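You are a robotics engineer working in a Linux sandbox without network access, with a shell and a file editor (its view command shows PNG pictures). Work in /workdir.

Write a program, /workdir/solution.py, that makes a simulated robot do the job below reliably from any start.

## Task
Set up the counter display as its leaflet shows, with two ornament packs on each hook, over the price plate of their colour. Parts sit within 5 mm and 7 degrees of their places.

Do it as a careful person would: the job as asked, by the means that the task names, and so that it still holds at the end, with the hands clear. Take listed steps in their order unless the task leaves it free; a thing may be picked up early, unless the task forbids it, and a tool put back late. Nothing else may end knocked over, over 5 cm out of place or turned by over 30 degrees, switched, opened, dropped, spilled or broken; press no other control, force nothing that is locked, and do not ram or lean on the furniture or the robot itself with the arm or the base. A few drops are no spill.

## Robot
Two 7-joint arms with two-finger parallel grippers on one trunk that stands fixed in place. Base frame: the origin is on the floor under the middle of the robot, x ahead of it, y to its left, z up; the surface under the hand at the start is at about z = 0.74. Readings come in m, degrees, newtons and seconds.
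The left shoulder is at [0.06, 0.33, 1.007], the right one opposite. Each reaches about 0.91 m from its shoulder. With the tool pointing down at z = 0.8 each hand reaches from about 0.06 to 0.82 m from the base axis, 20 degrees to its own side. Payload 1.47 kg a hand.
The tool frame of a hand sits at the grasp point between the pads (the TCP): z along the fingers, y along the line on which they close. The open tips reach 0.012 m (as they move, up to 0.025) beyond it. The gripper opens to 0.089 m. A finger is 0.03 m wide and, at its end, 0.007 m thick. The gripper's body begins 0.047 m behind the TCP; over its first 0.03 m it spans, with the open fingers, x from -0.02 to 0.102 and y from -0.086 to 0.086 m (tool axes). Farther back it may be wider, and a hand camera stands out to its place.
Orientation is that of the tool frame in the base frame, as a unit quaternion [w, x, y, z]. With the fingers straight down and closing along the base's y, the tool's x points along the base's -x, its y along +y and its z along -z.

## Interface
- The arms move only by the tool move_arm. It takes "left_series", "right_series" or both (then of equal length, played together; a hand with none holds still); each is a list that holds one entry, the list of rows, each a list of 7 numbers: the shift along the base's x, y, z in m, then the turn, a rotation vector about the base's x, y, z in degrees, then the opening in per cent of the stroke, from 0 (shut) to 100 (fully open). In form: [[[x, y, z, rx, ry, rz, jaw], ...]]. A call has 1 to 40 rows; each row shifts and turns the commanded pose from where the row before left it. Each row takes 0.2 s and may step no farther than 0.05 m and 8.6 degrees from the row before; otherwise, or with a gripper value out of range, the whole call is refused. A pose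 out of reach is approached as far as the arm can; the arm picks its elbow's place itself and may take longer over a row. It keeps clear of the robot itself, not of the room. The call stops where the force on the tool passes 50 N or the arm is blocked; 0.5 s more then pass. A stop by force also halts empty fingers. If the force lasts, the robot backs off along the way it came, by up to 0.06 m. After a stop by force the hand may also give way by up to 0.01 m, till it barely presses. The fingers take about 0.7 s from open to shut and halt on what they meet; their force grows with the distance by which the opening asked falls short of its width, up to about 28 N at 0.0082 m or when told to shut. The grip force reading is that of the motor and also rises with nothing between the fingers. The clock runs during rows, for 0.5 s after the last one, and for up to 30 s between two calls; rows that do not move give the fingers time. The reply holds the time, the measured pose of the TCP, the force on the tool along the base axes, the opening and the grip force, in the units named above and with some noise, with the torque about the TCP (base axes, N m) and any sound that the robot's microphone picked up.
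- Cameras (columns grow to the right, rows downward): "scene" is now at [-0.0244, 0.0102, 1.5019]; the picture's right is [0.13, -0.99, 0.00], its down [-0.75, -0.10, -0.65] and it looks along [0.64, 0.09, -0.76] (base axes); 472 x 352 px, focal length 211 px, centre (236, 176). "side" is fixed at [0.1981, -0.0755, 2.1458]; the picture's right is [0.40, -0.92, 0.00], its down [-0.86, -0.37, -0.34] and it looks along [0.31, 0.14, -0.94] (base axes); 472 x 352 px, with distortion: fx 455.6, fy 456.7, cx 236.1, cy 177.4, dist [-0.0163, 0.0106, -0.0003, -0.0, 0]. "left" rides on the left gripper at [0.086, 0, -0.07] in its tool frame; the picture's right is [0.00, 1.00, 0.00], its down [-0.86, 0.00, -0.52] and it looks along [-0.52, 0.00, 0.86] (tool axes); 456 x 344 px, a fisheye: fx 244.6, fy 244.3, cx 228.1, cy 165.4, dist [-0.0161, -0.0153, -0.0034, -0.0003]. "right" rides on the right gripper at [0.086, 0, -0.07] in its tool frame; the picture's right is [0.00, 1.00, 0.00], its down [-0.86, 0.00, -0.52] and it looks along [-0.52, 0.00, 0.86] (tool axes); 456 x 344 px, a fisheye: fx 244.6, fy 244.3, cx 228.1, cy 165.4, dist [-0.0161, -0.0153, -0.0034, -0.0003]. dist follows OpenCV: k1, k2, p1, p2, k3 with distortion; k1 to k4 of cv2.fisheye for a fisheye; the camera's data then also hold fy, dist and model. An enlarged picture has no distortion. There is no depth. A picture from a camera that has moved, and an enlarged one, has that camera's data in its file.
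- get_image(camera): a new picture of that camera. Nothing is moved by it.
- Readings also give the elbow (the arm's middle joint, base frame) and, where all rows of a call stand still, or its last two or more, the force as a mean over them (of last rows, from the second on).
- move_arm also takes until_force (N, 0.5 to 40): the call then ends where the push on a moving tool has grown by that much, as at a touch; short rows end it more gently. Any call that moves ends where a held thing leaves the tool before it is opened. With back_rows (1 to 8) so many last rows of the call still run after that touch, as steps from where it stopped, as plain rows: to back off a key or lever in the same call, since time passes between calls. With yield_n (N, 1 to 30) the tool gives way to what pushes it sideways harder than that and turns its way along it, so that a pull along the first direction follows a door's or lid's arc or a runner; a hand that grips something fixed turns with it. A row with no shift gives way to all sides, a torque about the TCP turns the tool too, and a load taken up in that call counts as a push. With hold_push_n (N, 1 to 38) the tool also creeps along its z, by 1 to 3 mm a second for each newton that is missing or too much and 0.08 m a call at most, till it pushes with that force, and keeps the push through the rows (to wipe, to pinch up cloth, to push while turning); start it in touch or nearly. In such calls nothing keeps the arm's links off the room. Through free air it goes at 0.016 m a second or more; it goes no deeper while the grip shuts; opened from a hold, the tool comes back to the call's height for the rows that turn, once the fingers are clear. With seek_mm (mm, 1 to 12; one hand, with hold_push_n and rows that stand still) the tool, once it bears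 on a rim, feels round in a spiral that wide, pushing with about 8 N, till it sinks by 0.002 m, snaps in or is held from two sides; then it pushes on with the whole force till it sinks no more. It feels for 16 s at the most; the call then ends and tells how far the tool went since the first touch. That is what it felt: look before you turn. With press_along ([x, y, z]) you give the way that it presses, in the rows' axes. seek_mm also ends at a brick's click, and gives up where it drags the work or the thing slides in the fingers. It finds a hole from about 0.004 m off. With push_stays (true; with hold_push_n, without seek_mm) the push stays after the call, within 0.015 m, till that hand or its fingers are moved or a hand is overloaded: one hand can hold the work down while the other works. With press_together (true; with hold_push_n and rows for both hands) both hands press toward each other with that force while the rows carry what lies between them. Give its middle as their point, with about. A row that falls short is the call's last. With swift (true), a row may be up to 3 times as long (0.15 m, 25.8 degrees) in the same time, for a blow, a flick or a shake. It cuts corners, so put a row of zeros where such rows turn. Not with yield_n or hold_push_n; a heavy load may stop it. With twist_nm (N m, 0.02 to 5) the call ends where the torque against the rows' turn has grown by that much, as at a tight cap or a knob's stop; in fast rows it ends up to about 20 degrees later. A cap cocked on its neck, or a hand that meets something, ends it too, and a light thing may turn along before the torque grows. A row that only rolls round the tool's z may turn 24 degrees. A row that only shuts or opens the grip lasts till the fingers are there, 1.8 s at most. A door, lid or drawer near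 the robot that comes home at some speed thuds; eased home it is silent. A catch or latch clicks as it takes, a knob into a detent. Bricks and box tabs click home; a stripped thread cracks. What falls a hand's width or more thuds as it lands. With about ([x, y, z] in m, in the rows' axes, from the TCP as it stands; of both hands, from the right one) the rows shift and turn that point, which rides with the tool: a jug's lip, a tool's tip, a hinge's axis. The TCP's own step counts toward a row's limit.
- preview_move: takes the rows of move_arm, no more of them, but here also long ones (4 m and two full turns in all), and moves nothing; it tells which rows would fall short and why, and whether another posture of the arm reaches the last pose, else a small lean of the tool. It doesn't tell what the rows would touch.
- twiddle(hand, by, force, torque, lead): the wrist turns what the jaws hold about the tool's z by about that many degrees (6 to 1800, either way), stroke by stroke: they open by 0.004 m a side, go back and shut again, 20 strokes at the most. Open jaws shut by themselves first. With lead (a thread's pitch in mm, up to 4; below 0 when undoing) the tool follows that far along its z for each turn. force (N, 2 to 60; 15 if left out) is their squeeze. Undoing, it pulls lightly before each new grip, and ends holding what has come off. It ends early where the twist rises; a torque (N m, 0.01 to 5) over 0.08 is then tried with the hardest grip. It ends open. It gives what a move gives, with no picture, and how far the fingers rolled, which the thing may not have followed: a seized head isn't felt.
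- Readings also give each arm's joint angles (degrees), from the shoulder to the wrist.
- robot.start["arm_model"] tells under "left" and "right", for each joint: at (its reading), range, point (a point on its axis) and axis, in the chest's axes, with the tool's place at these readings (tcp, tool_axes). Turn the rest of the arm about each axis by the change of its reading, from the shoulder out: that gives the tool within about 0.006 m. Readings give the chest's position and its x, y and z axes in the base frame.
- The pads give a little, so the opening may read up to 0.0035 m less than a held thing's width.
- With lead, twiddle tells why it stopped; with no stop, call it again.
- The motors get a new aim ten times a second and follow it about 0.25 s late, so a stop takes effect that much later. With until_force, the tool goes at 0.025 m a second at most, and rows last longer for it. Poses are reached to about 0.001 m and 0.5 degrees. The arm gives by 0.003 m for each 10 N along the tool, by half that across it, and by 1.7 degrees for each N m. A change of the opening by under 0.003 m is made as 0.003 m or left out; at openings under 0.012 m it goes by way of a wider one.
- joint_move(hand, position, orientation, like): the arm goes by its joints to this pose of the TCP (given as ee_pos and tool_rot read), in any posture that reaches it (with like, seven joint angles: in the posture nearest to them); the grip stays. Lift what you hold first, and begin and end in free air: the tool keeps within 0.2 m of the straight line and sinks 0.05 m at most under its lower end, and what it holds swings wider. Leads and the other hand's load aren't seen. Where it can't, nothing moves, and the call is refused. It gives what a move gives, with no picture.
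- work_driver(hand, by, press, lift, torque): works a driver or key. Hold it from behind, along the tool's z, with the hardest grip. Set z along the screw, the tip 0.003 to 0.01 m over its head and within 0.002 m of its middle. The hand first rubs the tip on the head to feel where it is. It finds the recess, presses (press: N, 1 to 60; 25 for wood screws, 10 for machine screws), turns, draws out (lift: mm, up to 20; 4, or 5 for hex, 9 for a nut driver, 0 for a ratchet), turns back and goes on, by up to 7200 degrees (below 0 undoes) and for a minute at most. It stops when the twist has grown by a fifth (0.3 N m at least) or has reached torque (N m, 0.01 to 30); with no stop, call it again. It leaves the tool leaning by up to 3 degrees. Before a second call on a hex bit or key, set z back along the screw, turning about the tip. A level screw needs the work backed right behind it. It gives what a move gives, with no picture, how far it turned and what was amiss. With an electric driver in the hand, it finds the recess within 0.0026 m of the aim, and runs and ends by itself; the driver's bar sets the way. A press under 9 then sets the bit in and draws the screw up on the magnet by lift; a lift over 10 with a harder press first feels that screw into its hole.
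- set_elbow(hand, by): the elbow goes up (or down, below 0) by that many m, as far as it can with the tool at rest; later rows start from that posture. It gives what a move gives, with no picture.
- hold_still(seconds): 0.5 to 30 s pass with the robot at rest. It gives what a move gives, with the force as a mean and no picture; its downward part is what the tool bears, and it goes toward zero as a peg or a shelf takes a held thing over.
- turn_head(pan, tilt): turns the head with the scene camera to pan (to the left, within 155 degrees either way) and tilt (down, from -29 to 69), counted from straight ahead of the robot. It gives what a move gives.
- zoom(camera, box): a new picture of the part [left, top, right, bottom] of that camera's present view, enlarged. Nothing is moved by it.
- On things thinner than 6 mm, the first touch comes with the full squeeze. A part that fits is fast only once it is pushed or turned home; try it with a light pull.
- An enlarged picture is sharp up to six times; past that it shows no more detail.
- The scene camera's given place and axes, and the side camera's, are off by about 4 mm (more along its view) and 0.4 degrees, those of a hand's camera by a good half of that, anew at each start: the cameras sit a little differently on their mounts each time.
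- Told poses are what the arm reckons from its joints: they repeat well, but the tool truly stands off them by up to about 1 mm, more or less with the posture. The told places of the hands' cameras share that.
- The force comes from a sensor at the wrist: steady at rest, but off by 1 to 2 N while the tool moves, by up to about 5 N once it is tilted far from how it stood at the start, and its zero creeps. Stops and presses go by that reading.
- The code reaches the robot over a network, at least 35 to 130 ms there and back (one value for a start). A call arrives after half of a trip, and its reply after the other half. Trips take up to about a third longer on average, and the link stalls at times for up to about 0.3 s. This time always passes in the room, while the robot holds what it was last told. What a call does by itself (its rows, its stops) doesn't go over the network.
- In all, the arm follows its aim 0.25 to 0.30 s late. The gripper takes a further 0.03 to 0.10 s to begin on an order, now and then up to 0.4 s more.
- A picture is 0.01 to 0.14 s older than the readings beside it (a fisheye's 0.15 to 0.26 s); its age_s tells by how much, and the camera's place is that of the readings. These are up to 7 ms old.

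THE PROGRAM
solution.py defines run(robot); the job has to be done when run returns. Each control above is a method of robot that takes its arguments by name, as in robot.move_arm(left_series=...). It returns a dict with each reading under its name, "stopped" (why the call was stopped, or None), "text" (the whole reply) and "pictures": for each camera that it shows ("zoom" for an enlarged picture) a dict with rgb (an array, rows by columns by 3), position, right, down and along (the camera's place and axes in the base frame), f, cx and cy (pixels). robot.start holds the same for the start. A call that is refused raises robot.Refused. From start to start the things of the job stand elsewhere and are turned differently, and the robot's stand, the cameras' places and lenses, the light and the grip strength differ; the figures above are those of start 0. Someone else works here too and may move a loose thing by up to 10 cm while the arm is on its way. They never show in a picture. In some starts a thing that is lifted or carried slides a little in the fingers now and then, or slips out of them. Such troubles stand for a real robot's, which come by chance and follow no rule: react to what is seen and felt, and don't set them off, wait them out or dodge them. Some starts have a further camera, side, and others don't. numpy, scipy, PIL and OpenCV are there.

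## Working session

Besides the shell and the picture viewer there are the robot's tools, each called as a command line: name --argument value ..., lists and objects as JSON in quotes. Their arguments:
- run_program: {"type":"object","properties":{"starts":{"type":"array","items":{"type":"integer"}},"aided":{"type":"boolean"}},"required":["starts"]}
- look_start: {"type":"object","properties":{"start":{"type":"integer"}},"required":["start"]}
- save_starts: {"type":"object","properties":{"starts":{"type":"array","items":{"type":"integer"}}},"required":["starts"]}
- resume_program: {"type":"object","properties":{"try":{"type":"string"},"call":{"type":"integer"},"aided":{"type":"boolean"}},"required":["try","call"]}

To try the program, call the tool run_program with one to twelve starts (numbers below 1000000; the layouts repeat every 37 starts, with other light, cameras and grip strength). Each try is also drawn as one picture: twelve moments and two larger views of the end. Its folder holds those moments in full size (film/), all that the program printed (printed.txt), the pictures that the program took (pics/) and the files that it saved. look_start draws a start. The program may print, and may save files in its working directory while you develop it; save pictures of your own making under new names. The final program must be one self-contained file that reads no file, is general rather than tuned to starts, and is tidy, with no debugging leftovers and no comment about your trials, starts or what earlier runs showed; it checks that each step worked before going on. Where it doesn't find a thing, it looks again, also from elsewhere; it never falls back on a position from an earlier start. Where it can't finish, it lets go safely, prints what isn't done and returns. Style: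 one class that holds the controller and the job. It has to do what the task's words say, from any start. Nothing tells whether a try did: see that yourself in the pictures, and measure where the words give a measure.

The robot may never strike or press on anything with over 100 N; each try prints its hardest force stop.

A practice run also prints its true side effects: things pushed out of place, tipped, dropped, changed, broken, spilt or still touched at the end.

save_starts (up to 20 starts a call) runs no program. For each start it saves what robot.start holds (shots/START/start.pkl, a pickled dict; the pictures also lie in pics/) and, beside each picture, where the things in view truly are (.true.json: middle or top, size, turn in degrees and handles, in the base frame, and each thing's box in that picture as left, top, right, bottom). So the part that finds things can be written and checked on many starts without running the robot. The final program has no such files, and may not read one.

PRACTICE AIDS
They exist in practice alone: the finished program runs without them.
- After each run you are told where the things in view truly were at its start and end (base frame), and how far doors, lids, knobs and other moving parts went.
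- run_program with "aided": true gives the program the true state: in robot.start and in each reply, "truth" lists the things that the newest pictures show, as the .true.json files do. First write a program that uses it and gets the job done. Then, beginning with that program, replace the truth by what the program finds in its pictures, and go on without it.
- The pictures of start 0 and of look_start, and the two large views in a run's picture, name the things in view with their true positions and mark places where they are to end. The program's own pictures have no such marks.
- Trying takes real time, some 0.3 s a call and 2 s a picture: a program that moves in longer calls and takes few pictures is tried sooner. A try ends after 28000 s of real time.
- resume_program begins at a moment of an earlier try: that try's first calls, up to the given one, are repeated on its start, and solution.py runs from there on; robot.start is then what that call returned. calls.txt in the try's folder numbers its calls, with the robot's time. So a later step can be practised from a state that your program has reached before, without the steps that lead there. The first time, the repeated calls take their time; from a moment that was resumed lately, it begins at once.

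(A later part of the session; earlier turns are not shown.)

```bash
cd /workdir; cat dev/meas.py; head -3 dev/end29.txt; cat dev/ends.py; cat dev/seq.py
```

```text
import numpy as np,sys
# rows: base, 2 uprights, bar, then per colour: hook, pack, pack, plate  (x y z yaw in mm / deg)
def check(name,txt):
    v=np.array(txt.split(),float).reshape(16,4); b=v[0]; a=np.radians(b[3]); R=np.array([[np.cos(a),np.sin(a)],[-np.sin(a),np.cos(a)]])
    L=np.c_[(v[:,:2]-b[:2])@R.T,v[:,2]]; yaw=(v[:,3]-b[3]+180)%360-180; out={}
    def put(k,d,y): o=out.setdefault(k,[0,0]); o[0]=max(o[0],np.linalg.norm(d)); o[1]=max(o[1],abs(y))
    half=lambda y:(y+90)%180-90
    for i in(1,2): s=np.sign(L[i,0]); put('upright',L[i]-(s*127.5,40,827),(yaw[i]-(90+90*s)+180)%360-180)
    put('bar',L[3]-(0,40,893.5),half(yaw[3]))
    cols=[]
    for c,x in enumerate((-75,0,75)):
        h,p,q,pl=range(4+4*c,8+4*c); hx=75*round(L[h,0]/75); cols.append(hx)
        put('hook',L[h]-(hx,5.5,896),yaw[h]); put('plate',L[pl]-(x,-55,767),half(yaw[pl]))
        for k in(p,q): put('pack',(L[k,0]-x,L[k,2]-852.5),half(yaw[k])); assert -24<L[k,1]<24
    assert sorted(cols)==[-75,0,75]
    print(name,' '.join('%s %.1fmm/%.0f°'%(k,*o) for k,o in out.items()))
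for line in open(sys.argv[1]): n,t=line.split(':'); check(n,t)
144: 648 104 763 -93 694 230 827 -93 680 -26 827 87 687 102 893 87 648 30 896 -93 640 180 852 -94 663 178 853 87 597 182 767 -94 656 179 896 -93 638 105 852 87 658 103 853 -94 593 108 767 -93 652 103 896 -93 654 29 853 -93 633 30 852 90 589 32 767 87
145: 655 -37 763 -71 734 -145 827 109 650 97 827 -71 691 -24 893 109 659 -36 896 -71 641 38 853 109 621 31 852 -72 578 16 767 109 634 36 896 -71 665 -34 853 -70 645 -41 852 109 603 -55 767 -71 683 -107 896 -71 671 -111 852 -70 689 -105 853 -71 627 -126 767 -71
146: 689 -19 763 -96 742 104 827 -96 713 -150 827 84 727 -24 893 84 701 54 896 -96 709 53 853 -97 687 56 852 84 642 62 767 84 692 -20 896 -96 700 -21 853 -97 678 -18 852 84 634 -12 767 -96 684 -95 896 -96 691 -95 853 83 669 -93 852 -96 626 -87 767 -97
import glob,sys,cv2,numpy as np
ims=[]
for r in sorted(glob.glob(f'/workdir/runs/{sys.argv[1]}_start*')):
    p=sorted(glob.glob(r+'/pics/*.png'),key=lambda s:int(s.split('/')[-1].split('_')[0]))[-2]
    im=cv2.imread(p); k=min(400/im.shape[1],400/im.shape[0]); im=cv2.resize(im,None,fx=k,fy=k)
    im=np.pad(im,((0,400-im.shape[0]),(0,400-im.shape[1]),(0,0))); cv2.putText(im,r.split('start')[1],(5,22),0,.7,(0,0,255),2); ims.append(im)
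while len(ims)%4: ims.append(ims[0]*0)
cv2.imwrite('/workdir/v/a.png',np.vstack([np.hstack(ims[i:i+4]) for i in range(0,len(ims),4)]))
import sys,glob,cv2,numpy as np,json
r='/workdir/runs/'+sys.argv[1]
C=[l.split() for l in open(r+'/calls.txt')]
P=sorted(glob.glob(r+'/pics/*.png'),key=lambda s:int(s.split('/')[-1].split('_')[0]))
P=[p for p in P if not p.split('/')[-1].startswith('000')]
pc=[int(c[0]) for c in C if c[3] in('zoom','get_image')]
assert len(P)==len(pc),(len(P),len(pc))
M=dict(zip(pc,P))
if sys.argv[2]=='s':
    a,b=map(int,sys.argv[3:5]); print(''.join(('\n%s:'%c[0] if c[3]=='turn_head' else '')+(' %s'%c[0] if c[3]=='zoom' and C[i-1][3] not in('zoom','get_image') else '')+c[3][0] for i,c in enumerate(C) if a<=int(c[0])<=b))
else:
    ims=[]
    for n in map(int,sys.argv[2:]):
        im=cv2.imread(M[n]); s=min(390/im.shape[1],390/im.shape[0]); im=cv2.resize(im,None,fx=s,fy=s)
        im=np.pad(im,((0,390-im.shape[0]),(0,390-im.shape[1]),(0,0))); cv2.putText(im,str(n),(5,22),0,.7,(0,0,255),2); ims.append(im)
    while len(ims)%4: ims.append(ims[0]*0)
    cv2.imwrite('/workdir/v/a.png',np.vstack([np.hstack(ims[i:i+4]) for i in range(0,len(ims),4)]))
```

View /workdir/runs/035_start197/film.png

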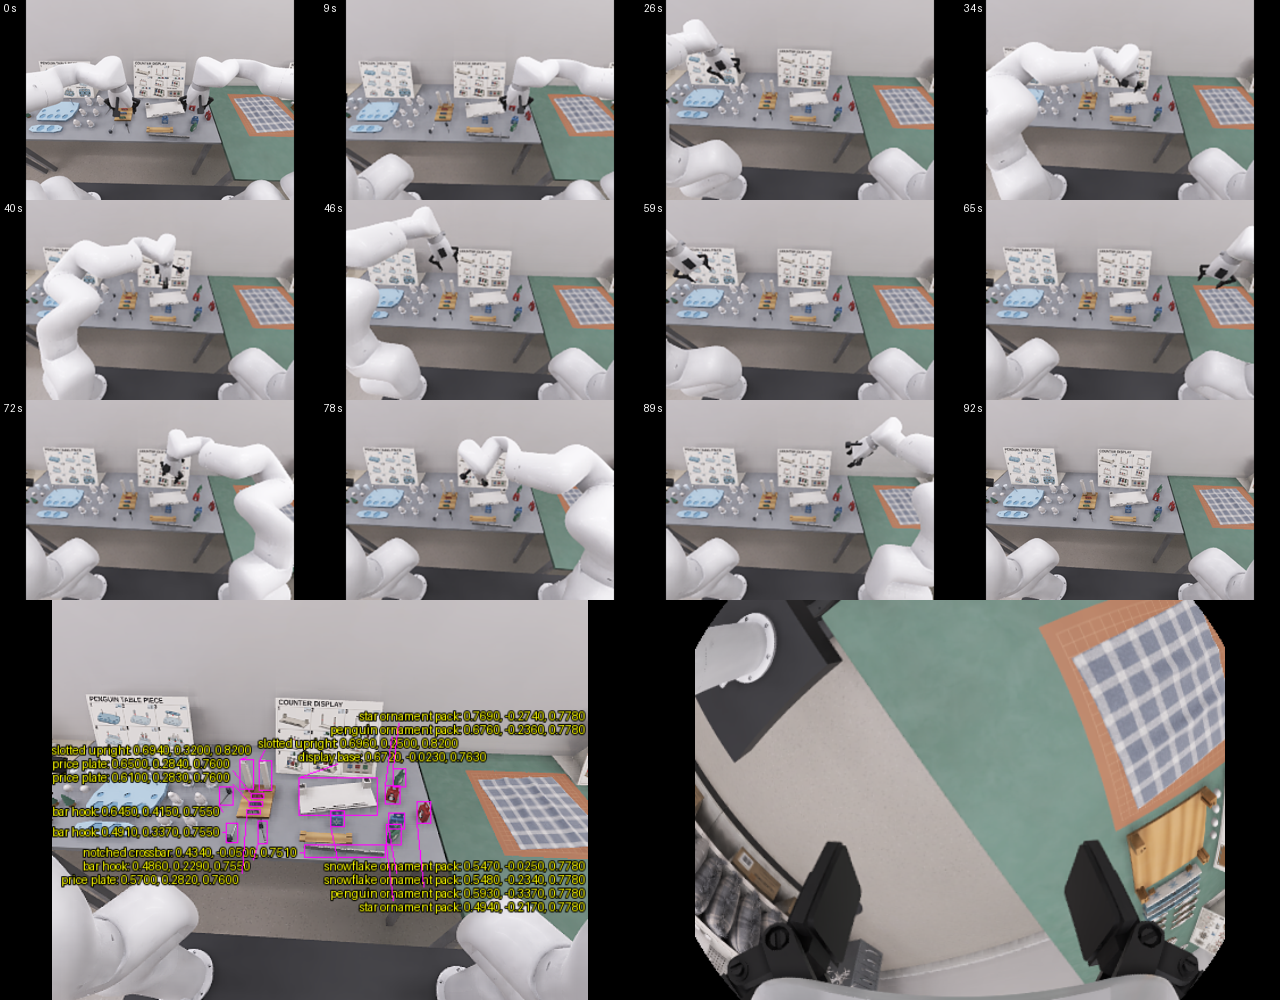

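```bash
cd /workdir/dev; cat off.py; sed -n 1,140p p2.py
```

```text
import pickle,os,time,sys
os.environ['OMP_NUM_THREADS']='1'
exec(''.join(open(f'/workdir/dev/p{i}.py').read() for i in(1,2,3,4)))
np.set_printoptions(suppress=True, precision=2, linewidth=200)
def load(path,n=10):
    st=pickle.load(open(f'/workdir/shots/{n}/start.pkl','rb'))
    b=DisplayBuilder(SimpleNamespace(start=st)); d=pickle.load(open(path,'rb'))
    if isinstance(d,tuple): d=d[0]
    vars(b).update(d); b.things=[SimpleNamespace(**{'strayed':False,'trust':10,'tries':0,**t},shape=SHAPES[t['kind']]) for t in d['things']]
    b.loads={h:None if i is None else b.things[i] for h,i in d['loads'].items()}
    b.reading={**st,**d.get('last',{})}
    return b
def setq(b,hand,q):
    T=b.links(hand,np.array(q,float))[3]; b.reading[hand+'_joint angles']=list(q); b.reading[hand+'_ee_pos']=T[:3,3]/1000
    b.reading[hand+'_tool_rot']=np.roll(Rotation.from_matrix(T[:3,:3]).as_quat(),1)
    # -------------------------------------------------------------- pictures

    def picture(self, camera, data):
        pose = shift(*1000 * np.array(data["position"]))
        pose[:3, :3] = Rotation.from_matrix(np.c_[data["right"], data["down"], data["along"]]).as_matrix()
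        arms = [(frame, boxes[:-3] if hand == camera else boxes) for hand in SIDES
                for frame, boxes in self.arm_solids(hand)[3 if hand == camera else 0:]]
        return SimpleNamespace(camera=camera, pose=pose, f=data["f"], centre=np.array([data["cx"], data["cy"]]),
                               size=np.array(data["rgb"].shape[1::-1]), maps={}, arms=arms,
                               fisheye=data["dist"] if data.get("model") == "fisheye" else None,
                               image=cv2.GaussianBlur(data["rgb"].astype(np.float32), (0, 0), 0.7))

    def viewpoint(self, picture):
        return picture.pose @ self.mounts[picture.camera]

    def lens(self, camera, tool=None):
        """A camera's plain view from where it is, or would be with the tool at a pose."""
        if camera in SIDES:
            self.lenses[camera].pose = (self.tool(camera) if tool is None else tool) @ self.eyes[camera]
        return self.lenses[camera]

    def project(self, picture, points):
        local = apply(inverse(self.viewpoint(picture)), points)
        if picture.fisheye is None:
            return picture.centre + picture.f * local[..., :2] / np.maximum(local[..., 2:], 1)
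        angle = np.arctan2(norm(local[..., :2]), local[..., 2]).clip(0, 1.2)
        angle = angle * np.polyval([*picture.fisheye[::-1], 1], angle ** 2)
        return picture.centre + picture.f * angle[..., None] * unit(local[..., :2])

    @staticmethod
    def in_frame(picture, pixels, border=4):
        return ((pixels > border) & (pixels < picture.size - border)).all(-1)

    def sample(self, picture, layer, points):
        """The values of a picture-sized array at the places where points show."""
        pixels = self.project(picture, points).clip(0, picture.size - 1).astype(int)
        return layer[pixels[..., 1], pixels[..., 0]]

    def photograph(self, camera, points, margin=0.0):
        """An enlarged picture of some points with a margin round them; None if they are out of view."""
        lens = self.lens(camera)
        pixels = self.project(lens, points)
        pad = margin * lens.f / norm(points - lens.pose[:3, 3]).min()
        low, high = (pixels.min(0) - pad).clip(0, lens.size), (pixels.max(0) + pad).clip(0, lens.size)
        if (high - low).min() < 8:
            return None
        half = np.minimum(np.maximum(high - low, lens.size / 6) if camera == "scene"
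                          else max(*(high - low), lens.size[0] / 6), lens.size) / 2
        middle = ((low + high) / 2).clip(half, lens.size - half)
        box = np.r_[middle - half, middle + half].tolist()
        return self.picture(camera, self.robot.zoom(camera=camera, box=box)["pictures"]["zoom"])

    def photographs(self, cameras, points, margin):
        return list(filter(None, (self.photograph(camera, points, margin) for camera in cameras)))

    def mosaic(self, camera, low, high, tiles):
        """A wide, sharp picture put together from enlarged ones, between two slopes of the line of sight."""
        view = self.viewpoint(self.lens(camera))

        def tile(low, high):
            return self.photograph(camera, apply(view, 500 * grid(*np.linspace(low, high, 3).T, [1])))

        def spread(picture):
            scale = whole.f / picture.f
            warp = np.c_[scale * np.eye(2), whole.centre - 0.5 - scale * (picture.centre - 0.5)]
            return cv2.warpAffine(picture.image, warp, tuple(map(int, whole.size)), flags=cv2.INTER_CUBIC,
                                  borderMode=cv2.BORDER_REPLICATE)

        coarse = tile(low, high)
        whole, cell = SimpleNamespace(**vars(coarse)), (high - low) / tiles
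        whole.f = 450 / cell[0]
        width, height = np.rint(cell * whole.f).astype(int)
        whole.centre, whole.size = -low * whole.f, np.multiply((width, height), tiles)
        whole.image = spread(coarse)
        for column, row in product(*map(range, tiles)):
            area = np.s_[row * height:(row + 1) * height, column * width:(column + 1) * width]
            part = spread(tile(low + cell * (column, row), low + cell * (column + 1, row + 1)))[area]
            exposure = cv2.GaussianBlur(whole.image[area], (0, 0), 30) / (cv2.GaussianBlur(part, (0, 0), 30) + 0.1)
            whole.image[area] = (part * exposure).clip(0, 255)
        return whole

    def panorama(self, pan=3):
        """The whole work top, as the scene camera shows it."""
        self.note(self.robot.turn_head(pan=pan, tilt=48))
        lens = self.lenses["scene"] = self.picture("scene", self.robot.get_image(camera="scene")["pictures"]["scene"])
        rim = [(x, s * y, z) for x, y, z in ((190, 440, TABLE), (450, 590, TABLE), (950, 590, 1020)) for s in (-1, 1)]
        slopes = (self.project(lens, rim).clip(0, lens.size) - lens.centre) / lens.f
        return self.mosaic("scene", slopes.min(0), slopes.max(0), (3, 3))

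    def colours(self, picture):
        """Brightness, redness and blueness as logarithms, against the grey of the work top."""
        if "colours" not in picture.maps:
            logs = np.log(cv2.GaussianBlur(picture.image, (0, 0), 0.8).clip(0) + 4)
            layers = np.dstack([logs[..., 1], logs[..., 0] - logs[..., 1], logs[..., 2] - logs[..., 1]])
            top = grid(np.arange(430, 760, 6), np.arange(-330, 480, 6), [TABLE])
            top = top[self.in_frame(picture, self.project(picture, top))]
            values = self.sample(picture, layers, top) if len(top) > 3000 else layers[::6, ::6].reshape(-1, 3)
            grey = values[norm(values[:, 1:]) < 0.25]
            picture.maps["colours"] = layers - np.median(grey if len(grey) else values, axis=0)
        return np.moveaxis(picture.maps["colours"], 2, 0)

    def tint(self, picture, name):
        """Where a picture has a colour."""
        light, red, blue = self.colours(picture)
        neutral = np.hypot(red, blue) < 0.16
        return {"red": (red > 0.4) & (blue > -0.3),
                "green": (red < -0.17) & (blue < -0.06),
                "blue": (blue - red > 0.2) & (blue > 0.03),
                "wood": (red > 0.08) & (red < 0.5) & (blue < -0.28),
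                "dark": neutral & (light < -0.36),
                "pale": neutral & (light > -0.25),
                "white": neutral & (light > 0.12),
                "steel": (red > -0.16) & (red < 0.5) & (blue < 0.16)}[name]  # it mirrors the wood that it rests on

    # ------------------------------------------------------- matching shapes

    @staticmethod
    def hidden(points, eyes, solids):
        """Which points cannot be seen from an eye, or each from its own, past some solids."""
        result = np.zeros(len(points), bool)
        for pose, boxes in solids:
            view = inverse(pose)
            local = apply(view, points)
            rays = apply(view, eyes) - local
            rays[abs(rays) < 1e-9] = 1e-9
            todo = np.flatnonzero(~result)
            for group in (np.array([[boxes[:, 0].min(0), boxes[:, 1].max(0)]]), boxes):
                cuts = (group + [[0.03], [-0.03]] - local[todo, None, None]) / rays[todo, None, None]
                enter, leave = cuts.min(2).max(2), cuts.max(2).min(2)
                todo = todo[((leave > np.maximum(enter, 1e-3)) & (enter < 1)).any(1)]
            result[todo] = True
        return result

    def screens(self, picture, but=()):
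        """The solids that may stand before something in a picture."""
        solids = [(thing.pose, thing.shape.boxes) for thing in self.things if not any(thing is x for x in but)]
        return solids + picture.arms

    def outline(self, picture, form, pose, screens, count=None):
        """The visible edge samples of a shape: their places, pixels, normals in the picture, and weights."""
```

```bash
cd /workdir/dev; sed -n 140,559p p2.py
```

```text
        """The visible edge samples of a shape: their places, pixels, normals in the picture, and weights."""
        eye, edges = self.viewpoint(picture)[:3, 3], form.edges[:count]
        points, directions = apply(pose, edges[:, :3]), edges[:, 3:6] @ pose[:3, :3].T
        points += edges[:, 6:7] * unit(np.cross(directions, points - eye))
        pixels = self.project(picture, points)
        seen = np.flatnonzero(self.in_frame(picture, pixels))
        seen = seen[~self.hidden(points[seen], eye, [(pose, form.boxes), *screens])]
        along = unit(self.project(picture, points[seen] + directions[seen]) - pixels[seen])
        return points[seen], pixels[seen], along[:, ::-1] * (-1, 1), edges[seen, 7]

    @staticmethod
    def edge_maps(picture, scale):
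        """How well each pixel of the scaled picture suits an edge, in per cent, for eight directions of its normal."""
        if scale not in picture.maps:
            image = cv2.resize(picture.image, None, fx=scale, fy=scale, interpolation=cv2.INTER_AREA)
            image = 25 * np.sqrt(image.clip(0) + 10)
            dx, dy = cv2.Sobel(image, -1, 1, 0) / 8, cv2.Sobel(image, -1, 0, 1) / 8
            even, odd = (dx * dx - dy * dy).mean(2), (2 * dx * dy).mean(2)
            power = np.hypot(even, odd) + 1e-6
            strength = power / (power + max(25 * np.median(power), 6))
            maps = []
            for angle in np.arange(8) * np.pi / 4:
                layer = strength * ((even * np.cos(angle) + odd * np.sin(angle)) / power).clip(0) ** 2
                layer = cv2.GaussianBlur(cv2.dilate(layer.astype(np.float32), np.ones((3, 3))), (0, 0), 0.8)
                maps.append(np.pad(100 * (layer - 0.7 * cv2.blur(layer, (21, 21))), 1).round().astype(np.int8))
            picture.maps[scale] = np.array(maps)
        return picture.maps[scale]

    def busy(self, picture, level, width):
        """Where a picture has an edge nearby."""
        edges = self.edge_maps(picture, 1).max(0)[1:-1, 1:-1] > level
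        return cv2.dilate(edges.astype(np.uint8), np.ones((width, width))) > 0

    def sweep(self, pictures, form, turns, spots, step, screens, samples=260):
        """How well the edges of a shape match, for each orientation at each of some nearby spots."""
        middle = spots.mean(0)
        total, count = np.zeros((len(turns), len(spots))), np.full((len(turns), 1), 8.0)
        for picture, solids in zip(pictures, screens):
            view = inverse(self.viewpoint(picture))
            distance = norm(apply(view, middle + turns[0, :3, 3]))
            scale = 2 ** min(0, round(2 * np.log2(3.5 * distance / (step * picture.f))) / 2)
            maps, offsets = self.edge_maps(picture, scale), ((spots - middle) @ view[:3, :3].T).astype(np.float32)
            for k, orientation in enumerate(turns):
                points, _, normals, _ = self.outline(picture, form, shift(*middle) @ orientation, solids, samples)
                channels = np.rint(np.arctan2(normals[:, 1], normals[:, 0]) * 8 / np.pi).astype(int) % 8
                local = apply(view, points).astype(np.float32)
                zoom = scale * picture.f / np.maximum(local[:, 2] + offsets[:, 2:], 1)
                u, v = (((local[:, i] + offsets[:, i, None]) * zoom + scale * picture.centre[i] + 1)
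                        .clip(0, maps.shape[2 - i] - 1).astype(int) for i in (0, 1))
                total[k] += maps[channels, v, u].sum(1)
                count[k] += len(points)
        return total / count / 100

    def best_shift(self, picture, pixels, normals, weights, reach):
        """The shift in a picture, within a reach in pixels, that lays a whole outline best on edges."""
        scale = 2 ** min(0, round(2 * np.log2(12 / reach)) / 2)
        maps, shifts = self.edge_maps(picture, scale), grid(*[around(reach * scale + 1, 1)] * 2)
        channels = np.rint(np.arctan2(normals[:, 1], normals[:, 0]) * 8 / np.pi).astype(int) % 8
        u, v = ((pixels * scale + 1 + shifts[:, None]).clip(0, np.array(maps.shape[:0:-1]) - 1).astype(int)).T
        scores = weights @ maps[channels[:, None], v, u] * (1 - 0.1 * (norm(shifts) / reach / scale) ** 2)
        lead = (scores - scores.max()) / weights.sum()
        near = (norm(shifts - shifts[scores.argmax()]) < 2.5) * np.exp(0.4 * lead)
        return near @ shifts / near.sum() / scale

    @staticmethod
    def nearest_edges(picture, pixels, normals, reach):
        """The offset, along each normal, and the strength of the best edge within reach."""
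        if "noise" not in picture.maps:
            picture.maps["noise"] = np.median(norm(picture.image[:, 2:] - picture.image[:, :-2]))
        steps = np.arange(-np.ceil(reach) - 1.5, np.ceil(reach) + 1.6, 0.5)
        lines = pixels[:, None] - 0.5 + steps[:, None] * normals[:, None]
        profile = sum(cv2.remap(picture.image, (lines + k * normals[:, None, ::-1] * (-1, 1)).astype(np.float32),
                                None, cv2.INTER_LINEAR, borderMode=cv2.BORDER_REPLICATE) for k in (-1.5, 0, 1.5)) / 3
        slope = norm(profile[:, 3:] - profile[:, :-3])
        before, here, after = slope[:, :-2], slope[:, 1:-1], slope[:, 2:]
        offsets = steps[2:-3] + 0.25
        merit = ((here >= before) & (here > after)) * np.sqrt(here) * np.exp(-1.2 * (offsets / reach) ** 2)
        best = np.arange(len(pixels)), merit.argmax(1)
        bend = np.minimum(before[best] - 2 * here[best] + after[best], -1e-6)
        offset = offsets[best[1]] + (0.25 * (before[best] - after[best]) / bend).clip(-0.5, 0.5)
        return offset, (merit[best] > 0) * here[best] / (picture.maps["noise"] + 1)

    def fit(self, pictures, members, reach, mounts=(), play=0.7):
        """Pull things onto the edges in some pictures; returns the share of each outline that is found.

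        A member is a thing, a frame, and how far it may shift along and turn about that frame's axes.
        """
        things, starts = [member[0] for member in members], [member[0].pose for member in members]
        told = [picture.pose for picture in pictures]
        wobble = (play, play, play, 0.1, 0.1, 0.1)
        stands = [len(members) + [np.allclose(pose, other) for other in told].index(True) for pose in told]
        spreads = 1e-3 + np.array([member[2] for member in members] + [wobble] * len(pictures)
                                  + [MOUNT_PLAY[camera == "scene"] for camera in mounts])
        state = np.zeros_like(spreads)
        for k, camera in enumerate(mounts):
            state[k - len(mounts)] = difference(np.eye(4), self.mounts[camera])

        def effect(frame, points, gradients):
            levers = np.radians(np.cross(points - frame[:3, 3], gradients))
            return np.c_[gradients @ frame[:3, :3], levers @ frame[:3, :3]]

        for stage, window in enumerate((reach, reach / 2, min(reach / 3, 1.5), 0.8, 0.6, 0.5)):
            rows, errors, weights, found = [], [], [], np.zeros((len(members), 2))
            for (j, picture), (i, (thing, frame, _)) in product(zip(stands, pictures), enumerate(members)):
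                camera = self.viewpoint(picture)
                screens = self.screens(picture, [thing])
                points, pixels, normals, worth = self.outline(picture, thing.shape, thing.pose, screens)
                if len(points) < 5:
                    continue
                local = apply(inverse(camera), points)
                size = np.median(local[:, 2]) / picture.f
                pixel_reach = max(2.0, window / size)
                if stage < 2:
                    offset = normals @ self.best_shift(picture, pixels, normals, worth, pixel_reach)
                    strength = np.full(len(points), 2.0)
                else:
                    offset, strength = self.nearest_edges(picture, pixels, normals, pixel_reach)
                gradients = np.c_[normals, -dot(normals, local[:, :2]) / local[:, 2]] @ camera[:3, :3].T
                row = np.zeros((len(points), *state.shape))
                row[:, i] = effect(frame, points, gradients)
                row[:, j] = -effect(picture.pose, points, gradients)
                if picture.camera in mounts:
                    row[:, mounts.index(picture.camera) - len(mounts)] = row[:, j]
                noise = np.hypot(0.3, 0.7 * size)
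                rows.append(row.reshape(len(points), -1) / noise)
                errors.append(offset * local[:, 2] / picture.f / noise)
                tolerance = np.full(len(points), max(0.5, window / noise / 2))
                weights.append(np.c_[(strength / 3 - 0.3).clip(0, 1) * worth, tolerance])
                found[i] += worth[(strength > 1.8) & (abs(offset) < max(1.0, 0.45 / size))].sum(), worth.sum()
            if not rows:
                break
            rows, errors, (trust, width) = np.vstack(rows), np.concatenate(errors), np.vstack(weights).T
            prior, change = spreads.ravel() ** -2, np.zeros(state.size)
            for _ in range(6):
                weight = trust / (1 + ((errors - rows @ change) / width) ** 2)
                change = np.linalg.solve(rows.T @ (weight[:, None] * rows) + np.diag(prior),
                                         rows.T @ (weight * errors) - prior * state.ravel())
            state += change.reshape(state.shape)
            for (thing, frame, _), start, six in zip(members, starts, state):
                thing.pose = frame @ twist(six) @ inverse(frame) @ start
            for picture, pose, six in zip(pictures, told, state[stands]):
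                picture.pose = pose @ twist(six)
            for camera, six in zip(mounts, state[len(members) + len(pictures):]):
                self.mounts[camera] = twist(six)
        for picture, pose in zip(pictures, told):
            picture.pose = pose
        for thing, (good, visible) in zip(things, found):
            thing.seen = visible / len(thing.shape.edges)
        return found[:, 0] / (found[:, 1] + 10)

    @staticmethod
    def on_top(thing, slack=5.0):
        """A thing that is free to slide and turn on what it stands on."""
        return thing, shift(*middle_of(thing)), (slack, slack, 0, 0, 0, slack)

    def settle(self, pictures, thing, reach, step, swing=None):
        """Slide and turn a thing on its support to where its edges match best."""
        pivot = apply(thing.pose, thing.shape.boxes[0].mean(0))
        stride = min(4.0, 57 * step / thing.shape.radius)
        turns = turn("z", around(3 * stride if swing is None else swing, stride)) @ shift(*-pivot) @ thing.pose
        spots = pivot + grid(around(reach, step), around(reach, step), [0])
        scores = self.sweep(pictures, thing.shape, turns, spots, step, [self.screens(p, [thing]) for p in pictures])
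        k, m = np.unravel_index(scores.argmax(), scores.shape)
        thing.pose = shift(*spots[m]) @ turns[k]

    def merit(self, pictures, thing, share):
        """How credible a fitted thing is, from its outline and its colour."""
        form, tinted = thing.shape, []
        points = apply(thing.pose, form.faces)
        inner = apply(thing.pose, form.faces - np.sign(form.faces - form.boxes[0].mean(0)))
        for picture in pictures:
            seen = self.in_frame(picture, self.project(picture, points))
            seen &= ~self.hidden(points, self.viewpoint(picture)[:3, 3],
                                 self.screens(picture, [thing]) + [(thing.pose, form.boxes)])
            tinted += list(self.sample(picture, self.tint(picture, thing.colour), inner[seen]))
        in_sight = thing.seen / (0.9 if thing.kind == "leaflet" else 0.6)
        return share * min(1, sum(tinted) / (len(tinted) + 1) / 0.3) * min(1, in_sight)

    def showing(self, pictures, thing):
        """Those of some pictures that have a thing in their frame."""
        points = apply(thing.pose, thing.shape.edges[:60, :3])
        return [picture for picture in pictures if self.in_frame(picture, self.project(picture, points)).mean() > 0.3]

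    def recognise(self, pictures, thing, reach, swing=None):
        """Match a thing near its pose, on what it rests on; tells what share of its outline shows."""
        pictures, thing.seen = self.showing(pictures, thing), 0
        if not pictures:
            return 0.0
        self.settle(pictures, thing, reach, 2.0, swing)
        return self.fit(pictures, [self.on_top(thing)], 3)[0]

    # ---------------------------------------------------------------- survey

    def support(self, kind, spots, standing):
        """The height of what a thing would rest on at some spots."""
        heights = np.full(len(spots), TABLE)
        for thing in self.things:
            if thing.kind in ("base", "rack", "rest") and kind not in ("base", "rack", "rest", "leaflet"):
                low, high = thing.shape.boxes[0]
                x, y = apply(inverse(thing.pose), spots)[:, :2].T
                heights[(x > low[0]) & (x < high[0]) & (y > low[1]) & (y < high[1])] = TABLE + high[2]
                if standing and thing.kind == "rack" and kind == "upright":
                    heights[np.hypot(abs(x) - 35, y) < 6] = TABLE + RACK_FLOOR
                if standing and thing.kind == "rack" and kind == "plate":
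                    heights[(abs(x) < 7) & (y > low[1]) & (y < -25)] = TABLE + RACK_FLOOR
        return heights

    def matches(self, picture, kind, colour, attitude, area):
        """For each likely spot in an area: the best score and pose of a thing that rests there in some attitude."""
        form, standing = SHAPES[kind], attitude[2, 2] > 0.5
        body = apply(attitude, corners(form.boxes[:1]))
        radius, top = np.ptp(body, axis=0)[:2].min() / 2, body[:, 2].max()
        step = float(np.clip(round(form.radius / 15), 3, 5))
        yaws = np.arange(0, 180 if kind in REVERSIBLE and standing else 360, min(10, 85 * step / form.radius))
        turns = turn("z", yaws[abs(yaws - 270) < 35] if kind == "leaflet" else yaws) @ attitude
        spots = grid(np.arange(*AREA[0], step), np.arange(*AREA[1], step), [TABLE])
        spots = spots[area(spots) & self.in_frame(picture, self.project(picture, spots))]
        spots[:, 2] = self.support(kind, spots, standing)
        tint, probes = self.tint(picture, colour), grid((-0.6, 0, 0.6), (-0.6, 0, 0.6), (0.3, 0.65, 1))
        probes *= radius, radius, top
        spots = spots[np.mean([self.sample(picture, tint, spots + probe) for probe in probes], 0) > 0.3]
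        if radius < 12:
            busy = self.busy(picture, 30, 7)
            spots = spots[np.any([self.sample(picture, busy, spots + probe) for probe in probes[2::3]], 0)]
        blinds = [(other.pose, other.shape.boxes) for other in self.things if other.kind in ("base", "leaflet")]
        spots = spots[~self.hidden(spots + (0, 0, 0.6 * top), self.viewpoint(picture)[:3, 3], blinds)]
        if not len(spots):
            return []
        peaks, size = [], norm(spots - picture.pose[:3, 3]).mean() / 6
        cells = np.unique(spots[:, :2] // size, axis=0, return_inverse=True)[1]
        for cell in range(cells.max() + 1):
            group = spots[cells.ravel() == cell]
            scores = self.sweep([picture], form, turns, group, step, [()])
            peaks += zip(scores.max(0), shift(*group.T) @ turns[scores.argmax(0)], group)
        return peaks

    def overlaps(self, picture, thing):
        """Whether a thing would take the room of another one, or is only a ghost of its like."""
        core = apply(thing.pose, grid(*np.linspace(*thing.shape.boxes[0], 7)[1:-1].T))
        eye = self.viewpoint(picture)[:3, 3]
        others = [other for other in self.things if other is not thing]
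        alike = [(other.pose, other.shape.boxes) for other in others
                 if other.colour == thing.colour and other.kind in GRIPS]
        for other in others:
            boxes, limit = (LEAFLET_STAND, 0.15) if other.kind == "leaflet" else (other.shape.boxes, 0.3)
            if inside(boxes, apply(inverse(other.pose), core)).mean() > limit:
                return True
        return (core[:, 2] < TABLE - 2).mean() > 0.3 or self.hidden(2 * core - eye, eye, alike).mean() > 0.5

    @staticmethod
    def lookalikes(thing):
        middle = shift(*thing.shape.middle)
        return thing.pose @ middle @ LOOKALIKES[thing.kind] @ inverse(middle)

    def evidence(self, picture, thing):
        """For each way round that a part may be: how much a picture speaks for its slot or notches, or against."""
        form, screens, scores = MARKS[thing.kind], self.screens(picture, [thing]), []
        reach = max(1.5, picture.f / norm(middle_of(thing) - picture.pose[:3, 3]))
        _, plain, across, weights = self.outline(picture, form.plain, thing.pose, screens)
        offset = self.best_shift(picture, plain, across, weights, 3 * reach) if len(plain) else 0
        for pose in self.lookalikes(thing):
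            _, pixels, normals, _ = self.outline(picture, form, pose, screens)
            telling = ((norm(pixels[:, None] - plain) > 2 * reach) | (abs(normals @ across.T) < 0.8)).all(1)
            scores.append(0)
            if telling.any():
                miss, strength = self.nearest_edges(picture, pixels[telling] + offset, normals[telling], reach)
                scores[-1] = (((strength > 2.5) & (abs(miss) < reach)) - 0.55).sum()
        return np.array(scores)

    def orient(self, pictures, thing, turn_over=True):
        """Turn an upright or the bar the way round that some pictures and all earlier ones speak for."""
        if thing.kind in MARKS:
            poses = self.lookalikes(thing)
            scores = sum((self.evidence(picture, thing) for picture in self.showing(pictures, thing)),
                         thing.trust * np.eye(len(poses))[0])
            scores[len(poses) // 2:] -= 0 if turn_over else 1000
            thing.pose, thing.trust = poses[scores.argmax()], np.clip(np.diff(np.sort(scores))[-1], 4, 30)

    def read_plate(self, pictures, plate):
        """Turn a price plate so that the line of print that some pictures show is at its top."""
        poses, contrasts = self.lookalikes(plate), np.zeros(2)
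        for picture, (k, pose) in product(self.showing(pictures, plate), enumerate(poses)):
            points, solids = apply(pose, PRINT), [(pose, plate.shape.boxes), *self.screens(picture, [plate])]
            seen = ~self.hidden(points, self.viewpoint(picture)[:3, 3], solids)
            if seen.mean() > 0.2:
                contrasts[k] += self.sample(picture, self.colours(picture)[0], points[seen]).std()
        plate.pose = poses[contrasts.argmax()]

    def suggest(self, source, pictures, kind, colour, attitude, area, count):
        """The best few matches, with their merits in all pictures, that one picture suggests within an area."""
        candidates, taken = [], np.full((1, 3), np.inf)
        peaks = self.matches(source, kind, colour, attitude, area)
        for _, pose, spot in sorted(peaks, key=lambda peak: -peak[0])[:1500]:
            thing = make(kind, colour, pose)
            if len(candidates) < count and norm(taken - spot).min() > 11 and not self.overlaps(source, thing):
                taken = np.vstack([taken, spot])
                candidates.append((self.merit(pictures, thing, self.recognise(pictures, thing, 8)), thing))
        return sorted(candidates, key=lambda candidate: -candidate[0])

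    def find(self, source, pictures, kind, colour, count, area):
        """Add up to so many things of a kind that stand within an area."""
        for merit, thing in self.suggest(source, pictures, kind, colour, resting(kind)[0], area, 4 + 3 * count):
            if count and merit > SURE.get(kind, CREDIBLE) and not self.overlaps(source, thing):
                self.orient(pictures, thing, turn_over=False)
                self.things.append(thing)
                count -= 1

    def pin_down(self, pictures, thing):
        """Find a thing near its pose in any attitude, as it may lean on something; tells how credible it is."""
        form, core = thing.shape, shift(*thing.shape.boxes[0].mean(0))
        near = [(other.pose, other.shape.boxes) for other in self.things if other is not thing
                and norm(apply(other.pose, other.shape.cloud) - middle_of(thing)).min() < form.radius + 30]
        turns = np.tile(np.eye(4), (3600, 1, 1))
        turns[:, :3, :3] = Rotation.random(len(turns), self.chance).as_matrix()
        turns[:1200] = turn("z", self.chance.uniform(0, 360, 1200)) @ self.chance.choice(resting(thing.kind), 1200)
        turns[:, :3, 3] = (thing.pose @ core)[:3, 3]
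        poses = turns @ inverse(core)
        for reach, step, keep, spread in ((20, 4, 60, 6), (6, 3, 20, 3), (3, 1.5, 8, 0)):
            moves = grid(*[around(reach, step)] * 3)
            moves = moves[moves[:, 2] + (poses @ core)[:, 2, 3].max() > TABLE]
            scores = self.sweep(pictures, form, poses, moves, step, [near] * len(pictures), 120)
            best = np.argsort(-scores.max(1))[:keep]
            poses = shift(*moves[scores[best].argmax(1)].T) @ poses[best]
            if spread:
                tilts = [twist([0, 0, 0, *angles]) for angles in self.chance.normal(0, spread, (20, 3))]
                poses = (poses[:, None] @ core @ [np.eye(4), *tilts] @ inverse(core)).reshape(-1, 4, 4)
        fits = []
        for thing.pose in poses:
            share = self.fit(pictures, [(thing, shift(*middle_of(thing)), (5, 5, 5, 8, 8, 8))], 3)[0]
            fits.append((self.merit(pictures, thing, share), thing.pose))
        merit, thing.pose = max(fits, key=lambda entry: entry[0])
        return merit

    def lay(self, thing):
        """Set a thing level on its support, if it nearly is."""
        middle, axis = middle_of(thing), thing.pose[:3, abs(thing.pose[2, :3]).argmax()]
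        lean = np.degrees(np.cross(np.sign(axis[2]) * axis, UP))
        if norm(lean) < 3:
            thing.pose = twist([*middle, *lean]) @ shift(*-middle) @ thing.pose
        gap = extent_of(thing)[:, 2].min() - self.support(thing.kind, middle[None], False)[0]
        if abs(gap) < 3:
            thing.pose = shift(z=-gap) @ thing.pose

    def before_wall(self, points):
        """How far points lie before the wall that the leaflet's stand backs onto."""
        leaflet = self.all("leaflet")[0].pose @ turn("x", LEAFLET_LEAN)
        return LEAFLET_DEPTH - (points - leaflet[:3, 3]) @ leaflet[:3, 1]

    def map_top(self, picture):
        """Find the extent of the work top and its bare parts."""
        cells = grid(np.arange(*AREA[0], CELL), np.arange(*AREA[1], CELL), [TABLE])
        light, red, blue = self.colours(picture)
        plain = ~self.busy(picture, 35, 3) & (np.hypot(red, blue) < 0.05) & (light > -0.3) & (light < 0.17)
        bare = self.sample(picture, plain, cells) & (self.before_wall(cells) > 0)
        bare &= self.in_frame(picture, self.project(picture, cells))
        bare = bare.reshape(len(np.arange(*AREA[0], CELL)), -1).astype(np.uint8)
        patches = cv2.morphologyEx(bare, cv2.MORPH_OPEN, np.ones((4, 4)))
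        _, labels, stats, _ = cv2.connectedComponentsWithStats(cv2.dilate(patches, np.ones((5, 21))))
        main = patches * (labels == 1 + stats[1:, cv2.CC_STAT_AREA].argmax())
        self.top = cv2.fillConvexPoly(np.zeros_like(bare), cv2.convexHull(cv2.findNonZero(main)), 1)
        self.bare = cells[(self.top & bare).ravel() > 0]

    def inset(self, points):
        """How far points lie within the edge of the work top; below 0 beyond it."""
        depth = cv2.distanceTransform(self.top, cv2.DIST_L2, 3) - cv2.distanceTransform(1 - self.top, cv2.DIST_L2, 3)
        cells = np.rint((points[..., :2] - AREA[:, 0]) / CELL).clip(0, np.array(depth.shape) - 1).astype(int)
        return depth[cells[..., 0], cells[..., 1]] * CELL

    def over_top(self, points, margin=0):
        return self.inset(points) > margin

    def in_room(self, points, margin=-60):
        return self.over_top(points, margin) & (self.before_wall(points) > 0)

    def map_clutter(self, picture):
        """Take whatever else stands on the work top for an obstacle that fills its whole silhouette."""
        light, red, blue = self.colours(picture)
        cells = grid(np.arange(*AREA[0], 8), np.arange(*AREA[1], 8), [TABLE])
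        cells = cells[self.over_top(cells, 8)]

        def terms(u, v):
            return np.stack([u ** i * v ** j for i in range(3) for j in range(3 - i)], -1)

        shading = np.linalg.lstsq(terms(*(self.project(picture, self.bare) / picture.size).T),
                                  self.sample(picture, light, self.bare), rcond=None)[0]
        light = light - terms(*np.meshgrid(*(np.arange(n) / n for n in picture.size))) @ shading
        known = np.zeros(light.shape, np.uint8)
        for pose, boxes in self.screens(picture):
            for box in boxes:
                outline = self.project(picture, apply(pose, corners([box - np.ptp(box, axis=0).min() / 6 * SHRINK])))
                cv2.fillConvexPoly(known, cv2.convexHull(outline.clip(-5000, 5000).astype(np.int32)), 1)
        rim = self.project(picture, np.vstack([cells, cells + (0, 0, 40)]))
        region = cv2.fillConvexPoly(np.zeros_like(known), cv2.convexHull(rim.astype(np.int32)), 1)
        strange = ((light > 0.15) | (np.hypot(red, blue) > 0.15)) & ~self.tint(picture, "green")
        strange = strange.astype(np.uint8) & region & (1 - cv2.dilate(known, np.ones((9, 9))))
        strange = cv2.morphologyEx(strange, cv2.MORPH_OPEN, np.ones((7, 7)))
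        strange = cv2.dilate(strange, np.ones((35, 15)), anchor=(7, 27))
        strange = cv2.morphologyEx(strange, cv2.MORPH_CLOSE, np.ones((21, 21)))
        blobs = cv2.findContours(strange, cv2.RETR_EXTERNAL, cv2.CHAIN_APPROX_SIMPLE)[0]
        blobs = [blob for blob in blobs if cv2.contourArea(blob) > 1500]
        filled = cv2.drawContours(1 - region, blobs, -1, 1, cv2.FILLED)
        self.clutter = np.zeros((0, 3))
        for height in np.arange(10, 300, 10):
            cells = cells[self.sample(picture, filled, cells + (0, 0, height)) > 0]
            self.clutter = np.vstack([self.clutter, cells + (0, 0, height + 10)])

    def missing(self):
        """The kinds and colours of the parts of which not all are known."""
        return [(kind, colour) for kind, colour, count in INVENTORY
                if kind in GRIPS and len(self.all(kind, colour)) < count]

    def search(self, pictures, entries):
        """Look for what is not known of some entries of the inventory, where such things are kept."""
        for (kind, colour, count), source in product(entries, pictures):
            def area(spots):
                racked = self.support(kind, spots, True) == TABLE + RACK_FLOOR
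                return self.in_room(spots, 0) & (racked if kind in ("upright", "plate") else True)

            if len(self.all(kind, colour)) < count:
                self.find(source, pictures, kind, colour, count - len(self.all(kind, colour)), area)
```

save_starts --starts '[197]'

```text
shots/197: start.pkl, pics/000_scene.true.json, pics/000_right.true.json, pics/000_left.true.json, pics/000_side.true.json
```

```bash
cd /workdir; ls runs/035_start197/pics | head -12; cat runs/035_start197/pics/$(ls runs/035_start197/pics | grep json | sed -n 8p); echo; awk '{print $4}' runs/035_start197/calls.txt | uniq -c | tr '\n' ' '; sed -n 270,363p dev/p1.py
```

```text
000_left.json
000_left.png
000_right.json
000_right.png
000_scene.json
000_scene.png
000_side.json
000_side.png
005_scene.json
005_scene.png
006_zoom.json
006_zoom.png
{"position": [-0.0225, 0.004, 1.504], "right": [0.0507, -0.9987, 0.0], "down": [-0.7416, -0.0377, -0.6698], "along": [0.6689, 0.034, -0.7425], "f": 1059.1, "cx": 658.2, "cy": 108.6, "age_s": 0.04}
      2 joint_move       1 turn_head       1 get_image      10 zoom       2 joint_move       1 hold_still       1 zoom       2 joint_move       1 hold_still       1 zoom       2 joint_move       1 hold_still       1 zoom       2 joint_move       1 hold_still       7 zoom       1 joint_move       1 hold_still       7 zoom       4 joint_move       1 hold_still       1 zoom       2 joint_move       1 hold_still       1 zoom       2 joint_move       1 hold_still       1 zoom       2 joint_move       1 hold_still       7 zoom       1 joint_move       1 hold_still       7 zoom       2 joint_move     boxes = [block(x, (s * y[0], s * y[1]), z) for x, y, z in finger for s in (-1, 1)]
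    body = [block(40, 104, (-70, -45)), block(56, 104, (-90, -70)), block(76, 104, (-150, -90)),
            block((-60, -30), 32, (-119, -81)), block(90, 90, (-200, -150))]
    camera = [block((74, 108), 28, (-98, -61)), block((30, 85), 14, (-125, -85))]
    return np.array(boxes + body + camera)


LINK_BOXES = [np.array([block((-65, 115), 180, (-50, 355))]),
              np.array([block((-125, 55), 160, (-55, 130)), block((-125, -30), 150, (130, 390))]),
              np.array([block((-122, 45), 140, (-48, 60))])]
TRUNK = np.array([block((-300, 140), 480, (0, 1000)), block((-300, 70), 200, (1000, 1650))])


def make(kind, colour, pose, place=None):
    """A thing; its trust is the weight of the evidence for the way round that it is taken to be."""
    return SimpleNamespace(kind=kind, colour=colour, shape=SHAPES[kind], pose=pose, place=place, strayed=False, trust=0)


def resting(kind):
    """The poses in which a kind of thing rests over the origin, the usual one first."""
    form = SHAPES[kind]
    return [shift(*-apply(attitude, form.boxes[0].mean(0))[:2], -apply(attitude, corners(form.bulk))[:, 2].min())
            @ attitude for attitude in ATTITUDES.get(kind, [np.eye(4)])]


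def middle_of(thing):
    return apply(thing.pose, thing.shape.middle)


def edges_of(*things):
    """The places and directions of the edge samples of some things, the most telling first."""
    rows = [np.c_[apply(thing.pose, thing.shape.edges[:, :3]), thing.shape.edges[:, 3:6] @ thing.pose[:3, :3].T,
                  np.linspace(0, 1, len(thing.shape.edges))] for thing in things]
    rows = np.vstack(rows)
    return rows[rows[:, 6].argsort(), :6]


def extent_of(*things):
    return np.vstack([apply(thing.pose, corners(thing.shape.bulk)) for thing in things])


class Setback(Exception):
    """A step did not work; the job can go on after another look."""


class DisplayBuilder:
    def __init__(self, robot):
        self.robot, self.reading = robot, robot.start
        self.things, self.clutter = [], np.zeros((0, 3))
        self.last_seen, self.false_leads = {}, []
        self.wary = True  # whether to leave the hooks their room to sway, and the fingers ample slack
        self.shoulders = {hand: 1000 * (np.array(robot.start["arm_model"][hand]["point"][1])
                                        + robot.start["chest position"]) for hand in SIDES}
        self.mounts = {camera: np.eye(4) for camera in ("scene", *SIDES)}
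        self.lenses = {camera: self.picture(camera, robot.start["pictures"][camera]) for camera in self.mounts}
        self.eyes = {hand: inverse(self.tool(hand)) @ self.lenses[hand].pose for hand in SIDES}
        self.limits = np.array(robot.start["arm_model"]["left"]["range"]).T
        self.aims = {hand: self.tool(hand) for hand in SIDES}
        self.jaws = {hand: min(self.opening(hand), STROKE) for hand in SIDES}
        self.visits = []  # the hands' poses at their work since a place was last filled
        self.loads = {hand: None for hand in SIDES}
        self.grip_tables = {kind: self.grip_table(kind) for kind in GRIPS}
        self.chance = np.random.default_rng(0)

    # -------------------------------------------------------------- readings

    def tool(self, hand):
        pose = shift(*1000 * np.array(self.reading[hand + "_ee_pos"]))
        pose[:3, :3] = Rotation.from_quat(np.roll(self.reading[hand + "_tool_rot"], -1)).as_matrix()
        return pose

    def joints(self, hand):
        return np.array(self.reading[hand + "_joint angles"], float)

    def opening(self, hand):
        return 1000 * self.reading[hand + "_opening"]

    def links(self, hand, joints):
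        """The frames of the upper arm, the forearm, the wrist and the tool."""
        q, side = np.moveaxis(joints, -1, 0), SIDES[hand]
        upper = shift(*self.shoulders[hand]) @ turn("z", -side * q[0]) @ turn("y", q[1]) @ turn("z", -side * q[2])
        fore = upper @ shift(*UPPER_ARM) @ turn("y", q[3])
        wrist = fore @ shift(*FOREARM) @ turn("z", -side * q[4]) @ turn("y", q[5])
        return upper, fore, wrist, wrist @ shift(*WRIST) @ turn("z", 180 - side * q[6])

    def arm_solids(self, hand):
        """An arm as (pose, boxes) pairs."""
        frames = (*self.links(hand, self.joints(hand))[:3], self.tool(hand))
        return list(zip(frames, LINK_BOXES + [hand_boxes(self.opening(hand))]))

    def all(self, kind, colour=None):
        return [thing for thing in self.things if thing.kind == kind and colour in (None, thing.colour)]
```

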